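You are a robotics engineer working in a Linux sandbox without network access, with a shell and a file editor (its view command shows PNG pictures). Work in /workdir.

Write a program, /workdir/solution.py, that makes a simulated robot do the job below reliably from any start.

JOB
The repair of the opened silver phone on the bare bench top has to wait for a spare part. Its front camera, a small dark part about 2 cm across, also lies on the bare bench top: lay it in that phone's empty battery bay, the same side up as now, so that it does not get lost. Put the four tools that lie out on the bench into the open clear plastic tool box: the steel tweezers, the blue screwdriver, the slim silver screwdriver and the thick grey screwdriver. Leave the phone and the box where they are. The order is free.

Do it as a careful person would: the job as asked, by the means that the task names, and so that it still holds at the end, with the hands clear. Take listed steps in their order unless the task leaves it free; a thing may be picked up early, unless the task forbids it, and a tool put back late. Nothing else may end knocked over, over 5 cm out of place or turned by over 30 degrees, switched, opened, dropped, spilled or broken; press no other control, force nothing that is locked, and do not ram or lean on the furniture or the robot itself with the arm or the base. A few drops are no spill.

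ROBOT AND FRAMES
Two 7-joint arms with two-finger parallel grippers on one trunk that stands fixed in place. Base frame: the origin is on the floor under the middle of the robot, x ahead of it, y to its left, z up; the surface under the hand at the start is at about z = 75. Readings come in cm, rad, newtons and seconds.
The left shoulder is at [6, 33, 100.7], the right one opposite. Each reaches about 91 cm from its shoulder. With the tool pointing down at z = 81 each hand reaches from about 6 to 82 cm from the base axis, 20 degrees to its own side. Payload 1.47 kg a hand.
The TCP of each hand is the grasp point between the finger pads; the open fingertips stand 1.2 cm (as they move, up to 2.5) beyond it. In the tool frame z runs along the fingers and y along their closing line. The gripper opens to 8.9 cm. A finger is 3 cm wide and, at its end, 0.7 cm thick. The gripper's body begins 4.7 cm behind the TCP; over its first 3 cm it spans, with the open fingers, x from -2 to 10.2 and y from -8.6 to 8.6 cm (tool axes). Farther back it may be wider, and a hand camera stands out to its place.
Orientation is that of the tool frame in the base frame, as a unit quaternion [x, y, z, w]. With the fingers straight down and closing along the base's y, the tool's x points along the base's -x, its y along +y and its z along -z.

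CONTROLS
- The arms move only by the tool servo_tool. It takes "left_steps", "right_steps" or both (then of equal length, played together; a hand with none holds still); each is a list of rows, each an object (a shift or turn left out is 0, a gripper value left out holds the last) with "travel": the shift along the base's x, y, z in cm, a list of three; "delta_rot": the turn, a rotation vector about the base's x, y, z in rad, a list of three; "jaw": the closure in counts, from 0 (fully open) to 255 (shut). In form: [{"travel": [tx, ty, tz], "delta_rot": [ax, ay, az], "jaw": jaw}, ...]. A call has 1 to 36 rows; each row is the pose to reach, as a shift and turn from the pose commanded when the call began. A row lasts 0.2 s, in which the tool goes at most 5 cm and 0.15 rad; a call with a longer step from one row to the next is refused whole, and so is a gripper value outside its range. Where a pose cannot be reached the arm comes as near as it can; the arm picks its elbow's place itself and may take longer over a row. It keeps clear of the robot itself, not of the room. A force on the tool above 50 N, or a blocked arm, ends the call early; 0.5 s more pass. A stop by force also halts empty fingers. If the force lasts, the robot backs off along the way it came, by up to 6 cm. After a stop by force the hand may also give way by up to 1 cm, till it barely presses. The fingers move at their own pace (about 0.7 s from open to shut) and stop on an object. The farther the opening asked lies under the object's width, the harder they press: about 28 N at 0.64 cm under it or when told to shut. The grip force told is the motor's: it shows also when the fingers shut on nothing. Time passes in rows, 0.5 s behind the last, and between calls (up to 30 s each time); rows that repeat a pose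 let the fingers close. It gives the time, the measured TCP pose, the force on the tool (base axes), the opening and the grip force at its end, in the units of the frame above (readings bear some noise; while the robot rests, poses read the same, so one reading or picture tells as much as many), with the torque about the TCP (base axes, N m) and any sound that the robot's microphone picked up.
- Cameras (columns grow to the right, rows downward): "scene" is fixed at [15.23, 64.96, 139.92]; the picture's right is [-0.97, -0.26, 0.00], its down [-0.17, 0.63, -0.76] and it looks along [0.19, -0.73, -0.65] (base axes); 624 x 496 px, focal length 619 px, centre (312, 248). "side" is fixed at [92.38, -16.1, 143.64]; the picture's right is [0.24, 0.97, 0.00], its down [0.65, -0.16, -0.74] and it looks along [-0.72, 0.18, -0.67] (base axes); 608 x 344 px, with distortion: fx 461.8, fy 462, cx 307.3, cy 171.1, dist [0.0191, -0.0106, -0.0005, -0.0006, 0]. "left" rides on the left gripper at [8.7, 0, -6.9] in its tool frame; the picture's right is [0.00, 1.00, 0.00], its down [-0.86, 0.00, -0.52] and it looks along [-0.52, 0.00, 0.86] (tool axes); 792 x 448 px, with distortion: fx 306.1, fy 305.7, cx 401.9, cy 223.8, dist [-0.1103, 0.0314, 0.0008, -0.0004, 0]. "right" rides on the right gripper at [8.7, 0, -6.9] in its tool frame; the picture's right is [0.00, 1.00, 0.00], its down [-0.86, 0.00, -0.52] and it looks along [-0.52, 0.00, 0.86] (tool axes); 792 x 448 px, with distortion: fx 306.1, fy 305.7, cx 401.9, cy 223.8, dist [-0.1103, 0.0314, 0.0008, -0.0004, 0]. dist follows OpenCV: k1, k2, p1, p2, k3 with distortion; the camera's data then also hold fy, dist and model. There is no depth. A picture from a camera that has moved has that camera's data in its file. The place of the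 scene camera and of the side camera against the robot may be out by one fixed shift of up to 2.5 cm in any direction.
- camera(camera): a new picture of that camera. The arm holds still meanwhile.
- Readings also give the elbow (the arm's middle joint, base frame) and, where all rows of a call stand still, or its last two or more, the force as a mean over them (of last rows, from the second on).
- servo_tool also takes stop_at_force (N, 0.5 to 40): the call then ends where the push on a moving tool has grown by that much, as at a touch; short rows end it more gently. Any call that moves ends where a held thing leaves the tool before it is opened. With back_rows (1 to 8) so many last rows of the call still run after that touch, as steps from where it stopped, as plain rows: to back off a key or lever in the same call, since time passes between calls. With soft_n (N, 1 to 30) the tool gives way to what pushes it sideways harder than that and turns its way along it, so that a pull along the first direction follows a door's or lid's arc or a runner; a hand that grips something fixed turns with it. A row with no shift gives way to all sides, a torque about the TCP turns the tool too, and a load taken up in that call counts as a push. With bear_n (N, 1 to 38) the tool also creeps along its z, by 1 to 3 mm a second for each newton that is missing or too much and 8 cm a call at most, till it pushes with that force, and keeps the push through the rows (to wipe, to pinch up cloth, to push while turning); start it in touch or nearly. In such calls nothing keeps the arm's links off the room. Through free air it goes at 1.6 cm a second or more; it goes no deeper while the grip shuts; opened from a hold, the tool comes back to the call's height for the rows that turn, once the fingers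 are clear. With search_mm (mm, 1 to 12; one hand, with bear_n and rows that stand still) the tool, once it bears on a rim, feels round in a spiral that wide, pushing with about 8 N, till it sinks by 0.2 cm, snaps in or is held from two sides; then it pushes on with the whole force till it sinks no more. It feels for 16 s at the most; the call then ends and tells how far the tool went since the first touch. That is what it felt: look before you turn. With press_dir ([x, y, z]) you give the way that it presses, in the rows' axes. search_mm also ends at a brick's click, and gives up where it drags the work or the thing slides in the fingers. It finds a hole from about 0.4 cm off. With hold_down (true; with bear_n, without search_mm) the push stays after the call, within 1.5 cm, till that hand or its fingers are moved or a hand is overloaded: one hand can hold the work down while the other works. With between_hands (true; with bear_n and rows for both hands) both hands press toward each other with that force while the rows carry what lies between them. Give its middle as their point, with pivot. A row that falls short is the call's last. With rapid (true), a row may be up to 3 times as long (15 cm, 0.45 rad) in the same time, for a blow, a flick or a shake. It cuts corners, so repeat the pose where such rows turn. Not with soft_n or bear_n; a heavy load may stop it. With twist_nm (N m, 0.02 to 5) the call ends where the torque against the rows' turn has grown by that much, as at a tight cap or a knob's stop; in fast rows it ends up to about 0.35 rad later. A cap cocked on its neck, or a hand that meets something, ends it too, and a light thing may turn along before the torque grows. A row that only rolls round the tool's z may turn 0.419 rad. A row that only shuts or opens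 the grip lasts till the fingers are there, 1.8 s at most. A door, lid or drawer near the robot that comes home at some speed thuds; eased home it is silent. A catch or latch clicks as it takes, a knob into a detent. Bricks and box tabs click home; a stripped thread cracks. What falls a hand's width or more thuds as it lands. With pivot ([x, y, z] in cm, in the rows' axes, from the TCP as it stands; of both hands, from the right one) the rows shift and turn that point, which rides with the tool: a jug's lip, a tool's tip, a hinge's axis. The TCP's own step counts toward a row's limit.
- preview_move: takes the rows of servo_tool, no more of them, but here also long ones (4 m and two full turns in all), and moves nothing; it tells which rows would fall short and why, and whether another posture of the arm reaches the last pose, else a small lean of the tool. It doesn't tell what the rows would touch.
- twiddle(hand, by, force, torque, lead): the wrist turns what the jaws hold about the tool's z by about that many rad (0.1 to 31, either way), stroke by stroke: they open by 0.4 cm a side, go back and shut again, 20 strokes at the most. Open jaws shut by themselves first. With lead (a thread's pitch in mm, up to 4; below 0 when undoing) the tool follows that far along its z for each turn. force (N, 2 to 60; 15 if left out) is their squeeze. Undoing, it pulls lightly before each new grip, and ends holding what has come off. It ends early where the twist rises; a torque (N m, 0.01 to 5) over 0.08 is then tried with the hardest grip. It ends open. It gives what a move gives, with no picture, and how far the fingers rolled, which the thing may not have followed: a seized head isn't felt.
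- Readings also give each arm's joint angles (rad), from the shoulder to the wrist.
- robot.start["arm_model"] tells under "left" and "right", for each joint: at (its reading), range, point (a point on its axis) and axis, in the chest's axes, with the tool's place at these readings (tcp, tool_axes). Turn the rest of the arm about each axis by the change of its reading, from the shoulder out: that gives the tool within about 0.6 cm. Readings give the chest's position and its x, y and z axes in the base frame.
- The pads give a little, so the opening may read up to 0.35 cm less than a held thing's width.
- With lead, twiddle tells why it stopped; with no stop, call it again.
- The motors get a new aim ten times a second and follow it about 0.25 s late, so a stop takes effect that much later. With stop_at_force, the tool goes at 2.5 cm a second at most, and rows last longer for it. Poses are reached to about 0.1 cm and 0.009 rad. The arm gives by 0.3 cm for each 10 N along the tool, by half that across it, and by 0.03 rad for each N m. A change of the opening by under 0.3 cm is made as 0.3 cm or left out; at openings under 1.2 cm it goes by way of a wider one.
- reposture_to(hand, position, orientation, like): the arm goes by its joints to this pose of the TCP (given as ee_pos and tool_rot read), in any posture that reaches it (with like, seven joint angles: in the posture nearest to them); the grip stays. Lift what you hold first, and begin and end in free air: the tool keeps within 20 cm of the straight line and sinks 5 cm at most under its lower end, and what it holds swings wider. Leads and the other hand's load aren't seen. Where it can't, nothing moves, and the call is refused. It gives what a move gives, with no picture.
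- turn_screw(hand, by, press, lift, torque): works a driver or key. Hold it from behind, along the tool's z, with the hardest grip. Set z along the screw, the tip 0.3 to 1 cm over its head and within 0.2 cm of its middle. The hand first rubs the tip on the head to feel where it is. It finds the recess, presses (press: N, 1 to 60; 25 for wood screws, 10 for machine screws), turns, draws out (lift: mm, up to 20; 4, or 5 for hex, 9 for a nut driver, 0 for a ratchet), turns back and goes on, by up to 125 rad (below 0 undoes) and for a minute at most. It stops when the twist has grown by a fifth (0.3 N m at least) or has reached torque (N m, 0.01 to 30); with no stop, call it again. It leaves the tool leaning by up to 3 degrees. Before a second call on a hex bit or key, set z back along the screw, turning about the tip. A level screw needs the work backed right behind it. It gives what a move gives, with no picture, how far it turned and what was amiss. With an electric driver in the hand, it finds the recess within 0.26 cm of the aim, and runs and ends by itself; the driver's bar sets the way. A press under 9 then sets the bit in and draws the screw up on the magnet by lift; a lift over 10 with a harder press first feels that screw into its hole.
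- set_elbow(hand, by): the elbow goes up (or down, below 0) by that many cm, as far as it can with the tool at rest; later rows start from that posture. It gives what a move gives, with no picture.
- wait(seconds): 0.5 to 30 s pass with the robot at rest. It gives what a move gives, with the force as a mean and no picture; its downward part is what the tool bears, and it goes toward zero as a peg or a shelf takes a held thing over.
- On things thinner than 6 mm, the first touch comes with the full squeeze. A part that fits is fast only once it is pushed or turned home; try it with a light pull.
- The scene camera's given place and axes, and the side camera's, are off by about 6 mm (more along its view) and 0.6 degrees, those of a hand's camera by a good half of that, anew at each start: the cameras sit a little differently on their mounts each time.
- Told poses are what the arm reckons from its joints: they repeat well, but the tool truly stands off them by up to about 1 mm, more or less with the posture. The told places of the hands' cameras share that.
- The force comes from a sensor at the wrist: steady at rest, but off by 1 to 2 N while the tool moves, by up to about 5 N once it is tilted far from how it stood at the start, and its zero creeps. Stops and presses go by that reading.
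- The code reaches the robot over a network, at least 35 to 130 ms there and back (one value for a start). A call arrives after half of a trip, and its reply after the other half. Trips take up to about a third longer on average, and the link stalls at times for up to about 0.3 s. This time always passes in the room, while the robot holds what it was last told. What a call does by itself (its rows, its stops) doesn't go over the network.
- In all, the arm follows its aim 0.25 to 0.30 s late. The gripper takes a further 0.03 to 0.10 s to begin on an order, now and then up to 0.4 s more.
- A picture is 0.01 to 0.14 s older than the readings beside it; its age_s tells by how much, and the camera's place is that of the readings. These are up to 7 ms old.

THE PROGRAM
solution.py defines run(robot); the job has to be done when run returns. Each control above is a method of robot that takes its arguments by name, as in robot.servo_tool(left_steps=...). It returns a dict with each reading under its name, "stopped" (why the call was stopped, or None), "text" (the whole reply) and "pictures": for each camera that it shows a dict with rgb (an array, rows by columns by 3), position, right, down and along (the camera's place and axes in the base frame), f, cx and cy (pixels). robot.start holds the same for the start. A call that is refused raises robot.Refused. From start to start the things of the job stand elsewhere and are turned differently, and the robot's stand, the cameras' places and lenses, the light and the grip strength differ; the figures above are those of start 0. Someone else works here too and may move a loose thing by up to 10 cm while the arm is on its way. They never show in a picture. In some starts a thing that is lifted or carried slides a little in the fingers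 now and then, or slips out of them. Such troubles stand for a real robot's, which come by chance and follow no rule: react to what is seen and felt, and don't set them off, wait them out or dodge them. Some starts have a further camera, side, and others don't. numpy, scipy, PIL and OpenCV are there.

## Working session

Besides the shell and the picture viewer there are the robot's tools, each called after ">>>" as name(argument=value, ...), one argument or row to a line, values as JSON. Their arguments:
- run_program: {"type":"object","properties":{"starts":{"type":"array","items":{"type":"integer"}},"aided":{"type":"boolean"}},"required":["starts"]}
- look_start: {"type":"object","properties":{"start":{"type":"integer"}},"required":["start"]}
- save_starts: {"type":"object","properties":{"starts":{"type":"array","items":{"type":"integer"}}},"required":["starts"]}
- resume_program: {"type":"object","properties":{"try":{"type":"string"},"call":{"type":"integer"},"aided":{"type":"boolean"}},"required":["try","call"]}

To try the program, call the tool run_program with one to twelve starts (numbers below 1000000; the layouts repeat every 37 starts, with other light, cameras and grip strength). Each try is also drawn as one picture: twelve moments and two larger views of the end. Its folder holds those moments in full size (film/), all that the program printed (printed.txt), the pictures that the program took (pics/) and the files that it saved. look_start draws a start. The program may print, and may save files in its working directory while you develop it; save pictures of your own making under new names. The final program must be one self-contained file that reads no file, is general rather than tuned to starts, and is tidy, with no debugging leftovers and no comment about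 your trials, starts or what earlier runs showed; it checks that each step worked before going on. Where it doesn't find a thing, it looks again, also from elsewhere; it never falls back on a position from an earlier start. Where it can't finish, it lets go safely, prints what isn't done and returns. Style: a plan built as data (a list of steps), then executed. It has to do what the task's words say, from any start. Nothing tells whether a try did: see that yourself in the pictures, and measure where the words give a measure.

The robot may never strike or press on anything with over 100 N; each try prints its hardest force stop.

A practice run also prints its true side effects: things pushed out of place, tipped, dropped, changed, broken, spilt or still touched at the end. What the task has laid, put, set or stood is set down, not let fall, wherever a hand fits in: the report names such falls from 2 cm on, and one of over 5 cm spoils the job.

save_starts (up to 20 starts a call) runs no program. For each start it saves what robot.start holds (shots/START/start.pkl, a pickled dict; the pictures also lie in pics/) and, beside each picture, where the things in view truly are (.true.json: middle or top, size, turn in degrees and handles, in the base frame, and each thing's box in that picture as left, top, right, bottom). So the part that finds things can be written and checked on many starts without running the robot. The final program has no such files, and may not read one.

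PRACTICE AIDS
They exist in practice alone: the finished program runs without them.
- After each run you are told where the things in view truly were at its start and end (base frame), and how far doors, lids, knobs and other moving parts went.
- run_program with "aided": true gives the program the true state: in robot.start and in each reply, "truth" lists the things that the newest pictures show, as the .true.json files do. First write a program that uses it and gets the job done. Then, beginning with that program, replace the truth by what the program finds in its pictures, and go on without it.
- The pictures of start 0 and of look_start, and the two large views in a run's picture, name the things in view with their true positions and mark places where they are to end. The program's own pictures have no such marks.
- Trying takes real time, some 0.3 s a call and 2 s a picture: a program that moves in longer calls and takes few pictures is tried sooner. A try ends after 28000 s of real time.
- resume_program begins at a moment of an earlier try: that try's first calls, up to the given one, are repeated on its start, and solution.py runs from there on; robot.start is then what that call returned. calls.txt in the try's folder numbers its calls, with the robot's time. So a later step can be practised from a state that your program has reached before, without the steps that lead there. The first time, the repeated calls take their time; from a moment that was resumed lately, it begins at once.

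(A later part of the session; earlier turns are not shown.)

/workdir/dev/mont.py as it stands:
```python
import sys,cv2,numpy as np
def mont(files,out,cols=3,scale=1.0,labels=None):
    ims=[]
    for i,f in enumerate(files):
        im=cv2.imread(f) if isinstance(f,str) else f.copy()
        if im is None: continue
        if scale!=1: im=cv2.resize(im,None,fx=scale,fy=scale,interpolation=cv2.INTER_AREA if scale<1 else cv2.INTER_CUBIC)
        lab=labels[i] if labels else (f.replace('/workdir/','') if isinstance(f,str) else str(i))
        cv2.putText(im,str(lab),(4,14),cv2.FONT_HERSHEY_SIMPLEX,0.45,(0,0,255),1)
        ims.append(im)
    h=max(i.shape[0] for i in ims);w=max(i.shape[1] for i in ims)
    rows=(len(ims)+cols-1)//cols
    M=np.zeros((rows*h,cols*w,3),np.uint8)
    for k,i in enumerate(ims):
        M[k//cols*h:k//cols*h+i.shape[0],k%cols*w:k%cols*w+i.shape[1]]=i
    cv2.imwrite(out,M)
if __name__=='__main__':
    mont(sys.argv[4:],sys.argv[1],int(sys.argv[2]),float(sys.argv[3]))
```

>>> run_program(
  starts=[0],
  aided=true,
)

```text
start 0: the program ran to its end; ended at 84 s after 62 calls; force stops 0; side effects: none; picture: runs/003_start0/film.png
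truly, at the start (base frame, cm): front camera middle [34.2, 19.1, 75.2], turned -177.0 degrees; silver housing battery bay top [41.6, 28.9, 75.1], turned -90.0 degrees; curved tweezers middle [31.5, 7.9, 75.1], turned -160.0 degrees; clear tool box top [35.8, -30.6, 75.2], turned 174.0 degrees; five-point screwdriver middle [36.2, -5.0, 75.6], turned -90.0 degrees; cross screwdriver middle [36.8, 0.0, 75.7], turned -91.0 degrees; three-point screwdriver middle [36.8, -10.0, 75.8], turned -90.0 degrees; fan rotor middle [54.7, 35.9, 115.6], turned to -0.2 degrees (shut 0.0, open 360.0); tilting fan head middle [54.7, 38.9, 115.7], turned to -0.0 degrees (shut 0.0, open 30.0); flat screwdriver swivel middle [43.6, -28.2, 75.9], turned to 0.0 degrees (shut 0.0, open 360.0); flat screwdriver middle [38.3, -27.3, 75.9], turned 81.0 degrees; fan dial middle [51.6, 43.1, 95.1], turned to 0.0 degrees (shut 0.0, open 120.0); three-point screwdriver swivel middle [31.3, -10.0, 75.9], turned to -0.0 degrees (shut 0.0, open 360.0); brass-capped screwdriver swivel middle [42.8, -30.1, 75.8], turned to -0.2 degrees (shut 0.0, open 360.0); brass-capped screwdriver middle [36.9, -28.6, 75.7], turned 76.0 degrees; tool box middle [35.8, -30.5, 76.2], turned 174.0 degrees
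truly, at the end (base frame, cm): front camera middle [34.2, 19.1, 75.2], turned -177.0 degrees; silver housing battery bay top [41.6, 28.9, 75.1], turned -90.0 degrees; curved tweezers middle [31.5, 7.9, 75.1], turned -160.0 degrees; clear tool box top [35.8, -30.6, 75.2], turned 174.0 degrees; five-point screwdriver middle [36.2, -5.0, 75.6], turned -90.0 degrees; cross screwdriver middle [36.8, 0.0, 75.7], turned -91.0 degrees; three-point screwdriver middle [36.8, -10.0, 75.8], turned -90.0 degrees; flat screwdriver swivel middle [43.6, -28.2, 75.9], turned to 0.0 degrees (shut 0.0, open 360.0); flat screwdriver middle [38.3, -27.3, 75.9], turned 81.0 degrees; brass-capped screwdriver swivel middle [42.8, -30.1, 75.8], turned to -0.2 degrees (shut 0.0, open 360.0); brass-capped screwdriver middle [36.9, -28.6, 75.7], turned 76.0 degrees; cotton wad middle [41.0, -33.1, 75.9]; tool box middle [35.8, -30.5, 76.2], turned 174.0 degrees; ring magnet middle [36.9, -31.8, 75.7], turned 174.0 degrees; three-point screwdriver swivel middle [31.3, -10.0, 75.9], turned to -0.0 degrees (shut 0.0, open 360.0); five-point screwdriver swivel middle [29.7, -5.0, 75.9], turned to 0.1 degrees (shut 0.0, open 360.0)
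truly, parts that move: fan rotor turns from 0 (shut) to 360 (open) degrees: -0.2 at the start, -0.2 to -0.2 on the way, -0.2 at the end; tilting fan head turns from 0 (shut) to 30 (open) degrees: -0 at the start, -0 to -0 on the way, -0 at the end; flat screwdriver swivel turns from 0 (shut) to 360 (open) degrees: 0 at the start, 0 to 0 on the way, 0 at the end; fan dial turns from 0 (shut) to 120 (open) degrees: 0 at the start, 0 to 0 on the way, 0 at the end; three-point screwdriver swivel turns from 0 (shut) to 360 (open) degrees: -0 at the start, -0 to -0 on the way, -0 at the end; brass-capped screwdriver swivel turns from 0 (shut) to 360 (open) degrees: -0.2 at the start, -0.2 to -0.2 on the way, -0.2 at the end; tweezer arm turns from 0 (shut) to 3 (open) degrees: 3.2 at the start, 3.2 to 3.2 on the way, 3.2 at the end; cross screwdriver swivel turns from 0 (shut) to 360 (open) degrees: 0.1 at the start, 0.1 to 0.1 on the way, 0.1 at the end
 0.001, 0.003]
right_wrist_force: [-0.2, -0.4, 0.4]
right_ft_torque: [0.01, 0.0, 0.0]
right_width: 1.6
right_grasp_force: 0.0
right_joint angles: [2.29, -0.658, -1.943, 2.306, -0.923, 0.801, -0.576]
right_elbow: [22.5, -44.41, 122.7]
right joints allow a turn about the tool's z of: [4.014, -2.618]
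chest position: [0.01, -0.02, 100.69]
chest axes: [[1.0, 0.0, 0.0], [0.0, 1.0, 0.0], [0.0, 0.0, 1.0]]
stopped in row 8 (right hand): the force on the tool changed by as much as was asked; the commanded pose now lies on the row's line, as far along as the tool got
  wait [47.0, -17.99, 77.6] [-0.3, -0.1, 0.2]
move right [ 47.  -18.   78.2] -1.57 -> [46.99, -18.04, 78.21] rerr [-0.006  0.003 -0.003] w 1.6 F [0.2, 0.3, -0.3] j [2.276, -0.651, -1.922, 2.3, -0.899, 0.822, -0.583] t 77.5 None []
move right [ 47.  -18.   78.2] -1.57 -> [46.98, -18.04, 78.22] rerr [ 0.003  0.006 -0.003] w 0.0 F [0.1, 0.1, -0.2] j [2.269, -0.656, -1.918, 2.302, -0.895, 0.819, -0.588] t 79.4 None []
move right [ 47.  -18.   75.7] -1.57 -> [47.05, -18.04, 77.51] rerr [ 0.006 -0.003  0.006] w 0.0 F [0.1, 0.2, 0.1] j [2.285, -0.665, -1.944, 2.306, -0.925, 0.798, -0.579] t 81.9 stopped in row 9 (right hand): the force on the tool changed by as much as was asked; the commanded pose now lies on the row's line, as far along as the tool got []
clock: 81.9
left_ee_pos: [26.03, 36.01, 98.08]
left_tool_rot: [0.708, -0.707, 0.001, 0.005]
left_wrist_force: [-0.1, -0.1, -0.1]
left_ft_torque: [0.02, -0.02, -0.01]
left_width: 2.64
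left_grasp_force: 0.1
left_joint angles: [0.415, -1.117, -0.391, 2.73, -0.34, 1.504, -1.307]
left_elbow: [-15.31, 44.59, 117.91]
right_ee_pos: [47.05, -18.04, 77.51]
right_tool_rot: [0.705, 0.709, 0.003, -0.001]
right_wrist_force: [0.1, 0.2, 0.1]
right_ft_torque: [0.0, 0.02, 0.0]
right_width: 0.0
right_grasp_force: 22.3
right_joint angles: [2.285, -0.665, -1.944, 2.306, -0.925, 0.798, -0.579]
right_elbow: [22.51, -44.59, 122.6]
right joints allow a turn about the tool's z of: [4.014, -2.618]
chest position: [0.01, -0.02, 100.69]
chest axes: [[1.0, 0.0, 0.0], [0.0, 1.0, 0.0], [0.0, 0.0, 1.0]]
stopped in row 9 (right hand): the force on the tool changed by as much as was asked; the commanded pose now lies on the row's line, as far along as the tool got
  wait [47.05, -18.05, 77.51] [0.0, 0.0, 0.1]
move right [ 47.  -18.   78.2] -1.57 -> [46.98, -17.97, 78.21] rerr [-0.003 -0.006 -0.003] w 0.0 F [-0.2, 0.1, 0.0] j [2.272, -0.648, -1.92, 2.307, -0.908, 0.812, -0.574] t 84.1 None []
```

```bash
cd /workdir/runs/003_start0 && ls . pics film && grep -E "^move|wait|^/|class" printed.txt | cut -c1-230; grep -E "\['" printed.txt | cut -c1-700 | head -5
```

```text
.:
calls.txt
film
film.png
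log.pkl
pics
printed.txt
solution.py

film:
00_0s.png
01_7s.png
02_17s.png
03_24s.png
04_30s.png
05_37s.png
06_50s.png
07_57s.png
08_63s.png
09_70s.png
10_82s.png
11_84s.png

pics:
000_left.json
000_left.png
000_right.json
000_right.png
000_scene.json
000_scene.png
000_side.json
000_side.png
002_left.json
002_left.png
004_left.json
004_left.png
007_left.json
007_left.png
009_left.json
009_left.png
013_left.json
013_left.png
015_left.json
015_left.png
016_side.json
016_side.png
017_scene.json
017_scene.png
022_right.json
022_right.png
024_right.json
024_right.png
026_right.json
026_right.png
029_right.json
029_right.png
031_right.json
031_right.png
034_right.json
034_right.png
036_right.json
036_right.png
038_right.json
038_right.png
045_right.json
045_right.png
046_side.json
046_side.png
072_right.json
072_right.png
073_side.json
073_side.png
/workdir/runs/003_start0 ['.link', 'solution.py', 'printed.txt', 'pics'] True
<class 'list'> ['front camera', 'silver housing battery bay', 'curved tweezers', 'clear tool box', 'five-point screwdriver', 'cross screwdriver', 'three-point screwdriver', 'fan rotor', 'tilting fan head', 'flat screwdriver swivel
move left [32. 22. 95.] 0.3 -> [32.02, 22.05, 94.95] rerr [ 0.002 -0.002  0.001] w 8.88 F [-0.1, 0.0, 0.1] j [0.787, -0.696, -0.339, 2.658, -0.239, 1.161, -2.22] t 1.9 None []
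move left [37.19 19.4  79.2 ] 0.1 -> [37.19, 19.4, 79.24] rerr [-0.004  0.006  0.   ] w 8.88 F [-0.2, -0.2, 0.1] j [0.949, -0.079, -0.555, 2.709, -0.075, 0.504, -2.58] t 3.8 None []
move left [34.2 22.1 79.2] 1.57 -> [34.12, 22.05, 79.23] rerr [ 0.006 -0.     0.   ] w 8.88 F [-0.2, 0.0, 0.1] j [0.707, -0.201, -0.365, 2.838, -0.159, 0.499, -1.082] t 7.2 None []
move left [31.2 19.1 79.2] 3.14 -> [31.29, 19.11, 79.17] rerr [-0.002 -0.004 -0.002] w 8.88 F [0.1, -0.3, 0.1] j [0.576, -0.237, -0.084, 2.89, -0.044, 0.485, 0.531] t 10.8 None []
move left [34.2 19.1 81.2] 1.57 -> [34.2, 19.07, 81.17] rerr [ 0.004 -0.001 -0.001] w 2.64 F [-0.3, -0.2, -0.1] j [0.759, -0.229, -0.323, 2.786, -0.138, 0.578, -1.012] t 14.3 None []
move left [34.2 27.1 79.2] 1.57 -> [34.14, 27.15, 79.2] rerr [-0.003  0.     0.   ] w 2.64 F [-0.2, 0.0, -0.3] j [0.609, -0.264, -0.463, 2.887, -0.237, 0.503, -1.201] t 15.6 None []
move left [39.6 28.9 80.1] 1.57 -> [39.67, 28.87, 80.18] rerr [-0.003  0.     0.   ] w 2.64 F [0.0, -0.1, -0.1] j [0.639, -0.119, -0.536, 2.709, -0.115, 0.538, -1.367] t 16.8 None []
move left [30. 25. 85.] 1.57 -> [29.94, 25.01, 84.89] rerr [ 0.008 -0.003  0.003] w 2.64 F [-0.1, 0.0, 0.1] j [0.625, -0.632, -0.346, 2.936, -0.284, 0.831, -1.03] t 18.5 None []
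move left [26. 36. 98.] 1.57 -> [26.02, 36.02, 98.08] rerr [-0.01   0.004  0.003] w 2.64 F [-0.6, 0.1, 0.0] j [0.415, -1.121, -0.391, 2.731, -0.34, 1.504, -1.307] t 20.4 None []
move right [ 38. -15. 100.] -1.57 -> [38.03, -15.03, 99.99] rerr [-0.003 -0.006 -0.003] w 8.88 F [0.1, 0.0, 0.1] j [1.1, -0.428, -0.504, 2.307, -0.222, 1.22, -0.857] t 23.8 None []
move right [ 38. -15. 100.] -1.57 -> [37.98, -14.97, 99.95] rerr [0.004 0.006 0.01 ] w 8.88 F [0.0, -0.1, 0.1] j [1.143, -0.726, -0.785, 2.536, 0.003, 0.923, -1.14] t 25.6 None []
move right [ 35.8 -34.5  84. ] -1.57 -> [35.73, -34.54, 84.04] rerr [ 0.004 -0.004 -0.007] w 8.88 F [-0.1, 0.2, -0.1] j [0.885, -0.75, -1.351, 2.721, -0.288, 0.838, -1.667] t 28.1 None []
move right [ 35.8 -30.5  84. ] -1.57 -> [35.85, -30.42, 84.0] rerr [-0.004  0.001 -0.003] w 8.88 F [0.0, -0.1, -0.1] j [0.801, -0.482, -0.77, 2.787, -0.485, 0.777, -1.117] t 29.9 None []
move right [ 35.8 -30.5  84. ] -3.14 -> [35.85, -30.5, 84.02] rerr [0.004 0.004 0.006] w 8.88 F [0.1, 0.2, -0.4] j [0.517, -0.403, -0.473, 2.801, -0.267, 0.724, 0.274] t 33.5 None []
move right [36. -9. 82.] -1.57 -> [35.98, -8.98, 81.96] rerr [ 0.001 -0.003  0.001] w 8.88 F [0.1, 0.0, 0.0] j [1.874, -0.532, -1.508, 2.782, -0.112, 0.204, -1.143] t 37.0 None []
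move right [32.5  3.9 81. ] -1.57 -> [32.5, 3.87, 81.06] rerr [ 0.002 -0.001 -0.002] w 8.88 F [0.1, 0.2, 0.1] j [2.677, -0.429, -1.878, 2.639, 0.059, -0.003, -0.934] t 38.8 None []
move right [32.5  7.9 81. ] -1.57 -> [32.6, 7.92, 81.08] rerr [ 0.001 -0.004 -0.003] w 8.88 F [0.0, 0.1, -0.1] j [3.058, -0.656, -1.983, 2.112, -0.794, 0.904, -0.024] t 40.6 None []
move right [ 47. -18.  81.] -1.57 -> [46.92, -18.08, 80.92] rerr [-0.     0.006 -0.003] w 8.88 F [0.0, 0.3, -0.2] j [2.197, -0.606, -1.822, 2.304, -0.812, 0.86, -0.639] t 43.4 None []
move right [ 47.  -18.   78.2] -1.57 -> [46.93, -17.97, 78.17] rerr [ 0.    -0.003  0.006] w 8.88 F [-0.1, -0.1, 0.0] j [2.278, -0.641, -1.929, 2.309, -0.894, 0.803, -0.593] t 45.2 None []
move right [ 47.  -18.   75.7] -1.57 -> [47.06, -17.93, 76.31] rerr [ 0.     0.    -0.001] w 8.88 F [-0.6, 0.0, 0.7] j [2.332, -0.675, -1.998, 2.299, -0.946, 0.778, -0.557] t 50.2 stopped in row 22 (right hand): the force on the t
  wait [47.07, -17.93, 76.31] [-0.5, 0.1, 0.4]
move right [ 47.  -18.   78.2] -1.57 -> [46.9, -18.03, 78.18] rerr [-0.     0.003 -0.001] w 8.88 F [0.0, -0.1, -0.2] j [2.274, -0.644, -1.925, 2.307, -0.894, 0.808, -0.586] t 52.4 None []
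move right [ 47.  -18.   78.2] -1.57 -> [47.03, -18.0, 78.16] rerr [-0.     0.003 -0.003] w 5.4 F [0.1, 0.1, -0.2] j [2.278, -0.646, -1.927, 2.304, -0.894, 0.81, -0.588] t 54.2 None []
move right [ 47.  -18.   75.7] -1.57 -> [47.08, -17.99, 77.32] rerr [ 0.001 -0.007  0.006] w 5.4 F [0.0, 0.0, 0.0] j [2.297, -0.66, -1.957, 2.307, -0.927, 0.787, -0.576] t 57.1 stopped in row 11 (right hand): the force on the tool
  wait [47.07, -18.0, 77.32] [0.0, 0.0, 0.1]
move right [ 47.  -18.   78.2] -1.57 -> [46.95, -18.03, 78.17] rerr [ 0.     0.    -0.003] w 5.4 F [0.2, 0.0, -0.3] j [2.274, -0.648, -1.923, 2.307, -0.895, 0.81, -0.585] t 59.1 None []
move right [ 47.  -18.   78.2] -1.57 -> [47.06, -18.0, 78.18] rerr [-0.     0.003 -0.003] w 3.68 F [0.2, 0.2, -0.2] j [2.278, -0.649, -1.927, 2.302, -0.895, 0.812, -0.586] t 60.9 None []
move right [ 47.  -18.   75.7] -1.57 -> [46.99, -18.0, 77.52] rerr [ 0.     0.    -0.003] w 3.68 F [-0.4, -0.4, 0.4] j [2.292, -0.658, -1.948, 2.304, -0.915, 0.799, -0.574] t 63.5 stopped in row 10 (right hand): the force on the t
  wait [47.0, -17.99, 77.52] [-0.4, -0.1, 0.1]
move right [ 47.  -18.   78.2] -1.57 -> [46.98, -17.99, 78.22] rerr [-0.007 -0.001  0.006] w 3.68 F [0.1, 0.0, 0.0] j [2.279, -0.646, -1.923, 2.304, -0.901, 0.817, -0.586] t 65.4 None []
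move right [ 47.  -18.   78.2] -1.57 -> [47.01, -17.98, 78.17] rerr [ 0.003  0.003 -0.003] w 2.6 F [0.1, -0.1, -0.3] j [2.272, -0.651, -1.923, 2.304, -0.897, 0.81, -0.586] t 67.2 None []
move right [ 47.  -18.   75.7] -1.57 -> [47.04, -18.02, 77.59] rerr [ 0.003  0.    -0.003] w 2.6 F [-0.1, 0.3, 0.3] j [2.288, -0.661, -1.944, 2.302, -0.915, 0.801, -0.578] t 69.6 stopped in row 9 (right hand): the force on the too
  wait [47.04, -18.02, 77.59] [-0.2, 0.3, 0.3]
move right [ 47.  -18.   78.2] -1.57 -> [46.96, -17.98, 78.22] rerr [-0.004 -0.001  0.006] w 2.6 F [0.0, 0.0, -0.2] j [2.274, -0.648, -1.92, 2.306, -0.902, 0.815, -0.586] t 71.5 None []
move right [ 47.  -18.   78.2] -1.57 -> [47.07, -17.98, 78.21] rerr [ 0.006 -0.003 -0.003] w 1.6 F [0.2, -0.2, -0.2] j [2.269, -0.651, -1.922, 2.306, -0.901, 0.806, -0.585] t 73.4 None []
move right [ 47.  -18.   75.7] -1.57 -> [47.0, -17.99, 77.6] rerr [-0.003 -0.006  0.006] w 1.6 F [-0.2, -0.4, 0.4] j [2.29, -0.658, -1.943, 2.306, -0.923, 0.801, -0.576] t 75.6 stopped in row 8 (right hand): the force on the tool 
  wait [47.0, -17.99, 77.6] [-0.3, -0.1, 0.2]
move right [ 47.  -18.   78.2] -1.57 -> [46.99, -18.04, 78.21] rerr [-0.006  0.003 -0.003] w 1.6 F [0.2, 0.3, -0.3] j [2.276, -0.651, -1.922, 2.3, -0.899, 0.822, -0.583] t 77.5 None []
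move right [ 47.  -18.   78.2] -1.57 -> [46.98, -18.04, 78.22] rerr [ 0.003  0.006 -0.003] w 0.0 F [0.1, 0.1, -0.2] j [2.269, -0.656, -1.918, 2.302, -0.895, 0.819, -0.588] t 79.4 None []
move right [ 47.  -18.   75.7] -1.57 -> [47.05, -18.04, 77.51] rerr [ 0.006 -0.003  0.006] w 0.0 F [0.1, 0.2, 0.1] j [2.285, -0.665, -1.944, 2.306, -0.925, 0.798, -0.579] t 81.9 stopped in row 9 (right hand): the force on the tool
  wait [47.05, -18.05, 77.51] [0.0, 0.0, 0.1]
move right [ 47.  -18.   78.2] -1.57 -> [46.98, -17.97, 78.21] rerr [-0.003 -0.006 -0.003] w 0.0 F [-0.2, 0.1, 0.0] j [2.272, -0.648, -1.92, 2.307, -0.908, 0.812, -0.574] t 84.1 None []
/workdir/runs/003_start0 ['.link', 'solution.py', 'printed.txt', 'pics'] True
<class 'list'> ['front camera', 'silver housing battery bay', 'curved tweezers', 'clear tool box', 'five-point screwdriver', 'cross screwdriver', 'three-point screwdriver', 'fan rotor', 'tilting fan head', 'flat screwdriver swivel', 'flat screwdriver', 'fan dial', 'three-point screwdriver swivel', 'brass-capped screwdriver swivel', 'brass-capped screwdriver', 'tool box']
chest axes: [[1.0, 0.0, 0.0], [0.0, 1.0, 0.0], [0.0, 0.0, 1.0]] ['stopped', 'text', 'clock', 'left_ee_pos', 'left_tool_rot', 'left_wrist_force', 'left_ft_torque', 'left_width', 'left_grasp_force', 'left_joint angles', 'left_elbow', 'right_ee_pos', 'right_tool_rot', 'right_wrist_force', 'right_ft_torque', 'right_width', 'right_grasp_force', 'right_joint angles', 'right_elbow', "left joints allow a turn about the tool's z of", 'chest position', 'chest axes', 'truth', 'pictures']
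taken ['stopped', 'text', 'taken', 'truth', 'pictures']
```

```bash
cd /workdir/runs/003_start0/pics && python3 ../../../dev/mont.py /tmp/a.png 2 1 004_left.png 007_left.png 009_left.png 013_left.png 015_left.png 016_side.png; python3 ../../../dev/mont.py /tmp/b.png 2 1 022_right.png 024_right.png 026_right.png 029_right.png 034_right.png 036_right.png 038_right.png 072_right.png
```

```text
(no output)
```

View /tmp/a.png

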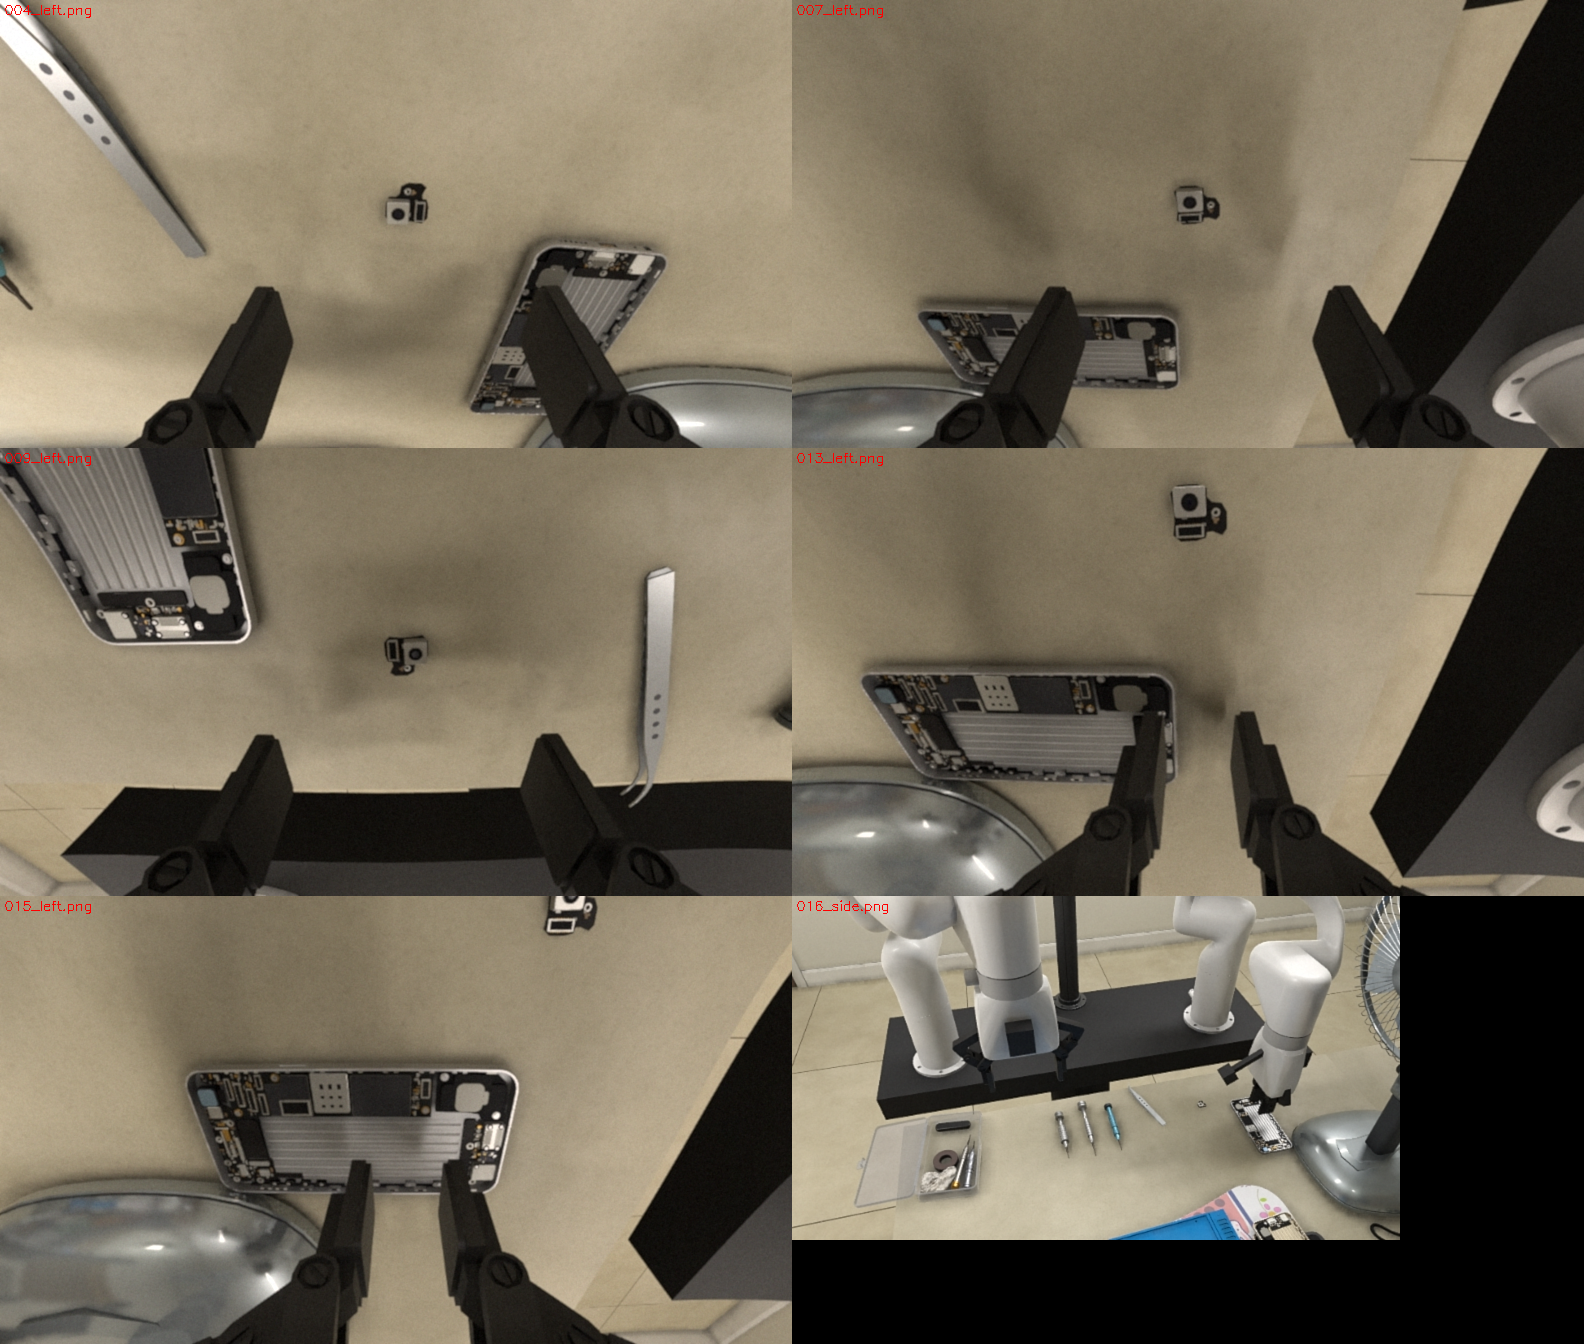

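View /tmp/b.png

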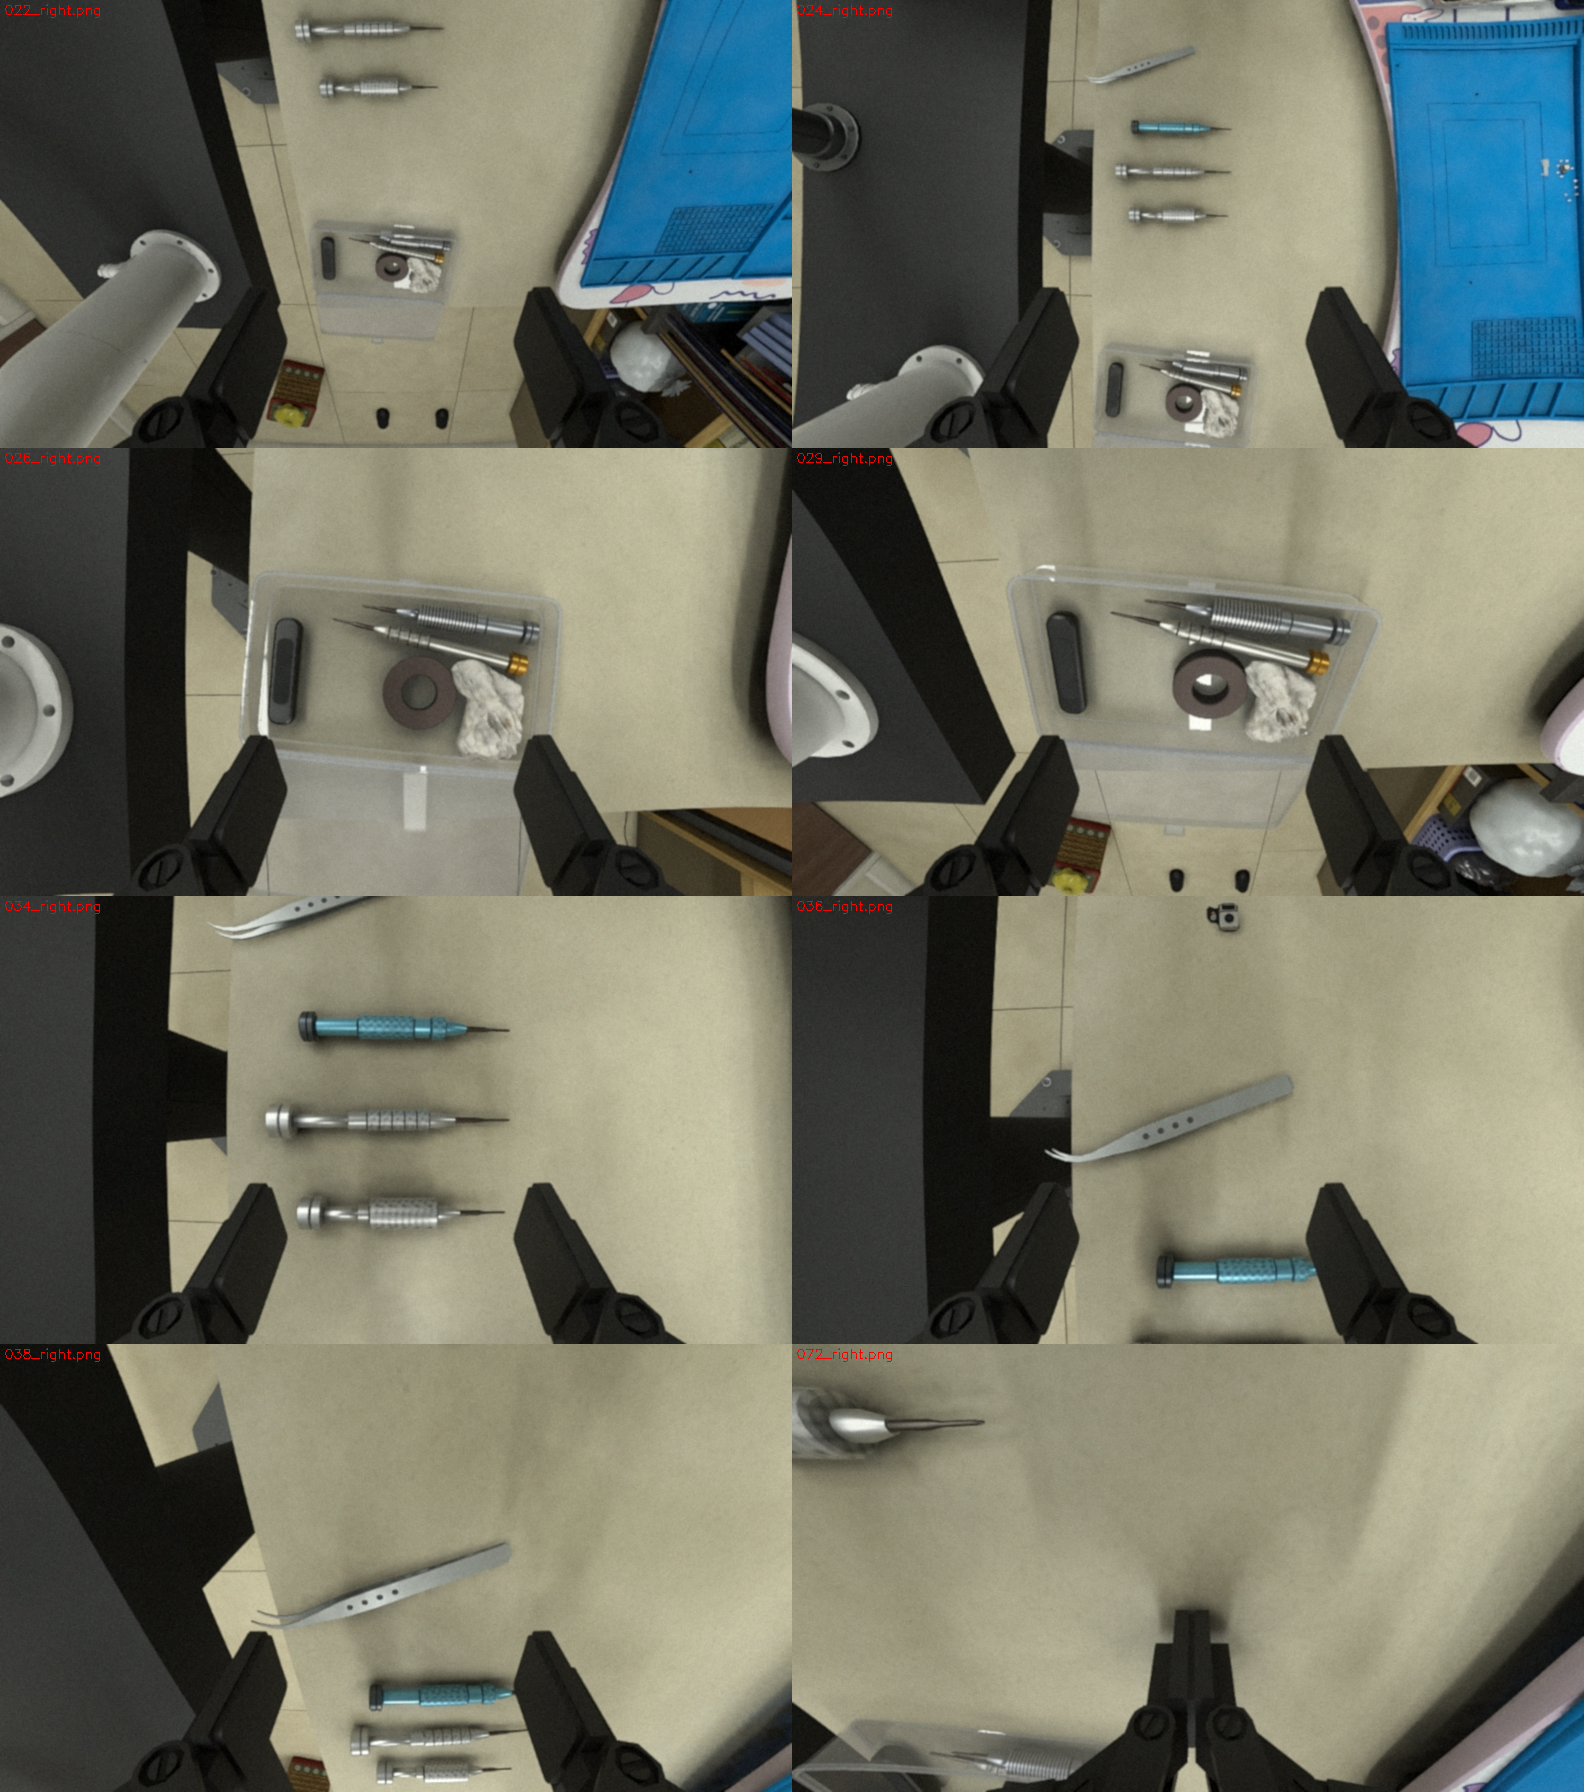

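```bash
cd /workdir/dev && cat > geo.py <<'E'
import numpy as np, cv2, pickle, json
def project(p,P):
    P=np.asarray(P,float)-p['position']
    z=P@np.asarray(p['along']); z=np.where(z>1e-3,z,1e-3)
    x=P@np.asarray(p['right'])/z; y=P@np.asarray(p['down'])/z
    if 'dist' in p:
        k1,k2,p1,p2,k3=p['dist']; r2=x*x+y*y; g=1+k1*r2+k2*r2*r2+k3*r2**3
        x,y=x*g+2*p1*x*y+p2*(r2+2*x*x), y*g+p1*(r2+2*y*y)+2*p2*x*y
    return np.stack([p['f']*x+p['cx'],p.get('fy',p['f'])*y+p['cy']],-1)
def ray(p,uv):
    uv=np.asarray(uv,float).reshape(-1,1,2)
    K=np.array([[p['f'],0,p['cx']],[0,p.get('fy',p['f']),p['cy']],[0,0,1]])
    n=cv2.undistortPointsIter(uv,K,np.asarray(p.get('dist',np.zeros(5)),float),None,None,(3,50,1e-9)).reshape(-1,2)
    return n[:,:1]*np.asarray(p['right'])+n[:,1:]*np.asarray(p['down'])+np.asarray(p['along'])
def onplane(p,uv,z):
    d=ray(p,uv); o=np.asarray(p['position']); return o+d*((z-o[2])/d[:,2:])
def ortho(p,c,yaw,size,z,s):
    u=(np.arange(int(size[0]*s))+.5)/s-size[0]/2; v=size[1]/2-(np.arange(int(size[1]*s))+.5)/s
    U,V=np.meshgrid(u,v); ca,sa=np.cos(yaw),np.sin(yaw)
    P=np.stack([c[0]+ca*U-sa*V,c[1]+sa*U+ca*V,np.full_like(U,z)],-1)
    m=project(p,P).astype(np.float32)
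    return cv2.remap(p['rgb'],m[...,0],m[...,1],cv2.INTER_CUBIC)
def grid(im,size,s,step=1):
    im=np.ascontiguousarray(im[...,::-1]); 
    for a in range(-int(size[0]/2),int(size[0]/2)+1,step):
        for b in range(-int(size[1]/2),int(size[1]/2)+1,step):
            cv2.circle(im,(int((a+size[0]/2)*s),int((size[1]/2-b)*s)),2 if a==0 or b==0 else 1,(0,0,255),-1)
    return im
def loadpic(f):
    p=json.load(open(f[:-4]+'.json')); p={k:(np.array(v) if isinstance(v,list) else v) for k,v in p.items()}
    p['rgb']=np.ascontiguousarray(cv2.imread(f)[...,::-1]); return p
E
python3 -c "
from geo import *
from mont import mont
R='../runs/003_start0/pics/'
L=lambda n:loadpic(R+n+'.png')
a=grid(ortho(L('026_right'),(35.8,-30.6),np.radians(174),(20,13),76,40),(20,13),40)
b=grid(ortho(L('026_right'),(35.8,-30.6),np.radians(174),(20,13),77.4,40),(20,13),40)
c=grid(ortho(L('034_right'),(36,-5),0,(20,13),75.75,40),(20,13),40)
d=grid(ortho(L('036_right'),(31.5,7.9),np.radians(-160),(16,4),75.4,50),(16,4),50)
e=grid(ortho(L('013_left'),(34.2,19.1),np.radians(-177),(4,3.2),75.3,100),(4,3.2),100)
e2=grid(ortho(L('004_left'),(34.2,19.1),np.radians(-177),(4,3.2),75.3,100),(4,3.2),100)
f=grid(ortho(L('015_left'),(41.6,28.9),0,(20,13),75.5,40),(20,13),40)
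g=grid(ortho(L('002_left'),(41.6,28.9),0,(20,13),75.5,40),(20,13),40)
mont([a,b,c,np.vstack([d,np.hstack([e,e2])]),f,g],'/tmp/a.png',2)
"
```

```text
(no output)
```

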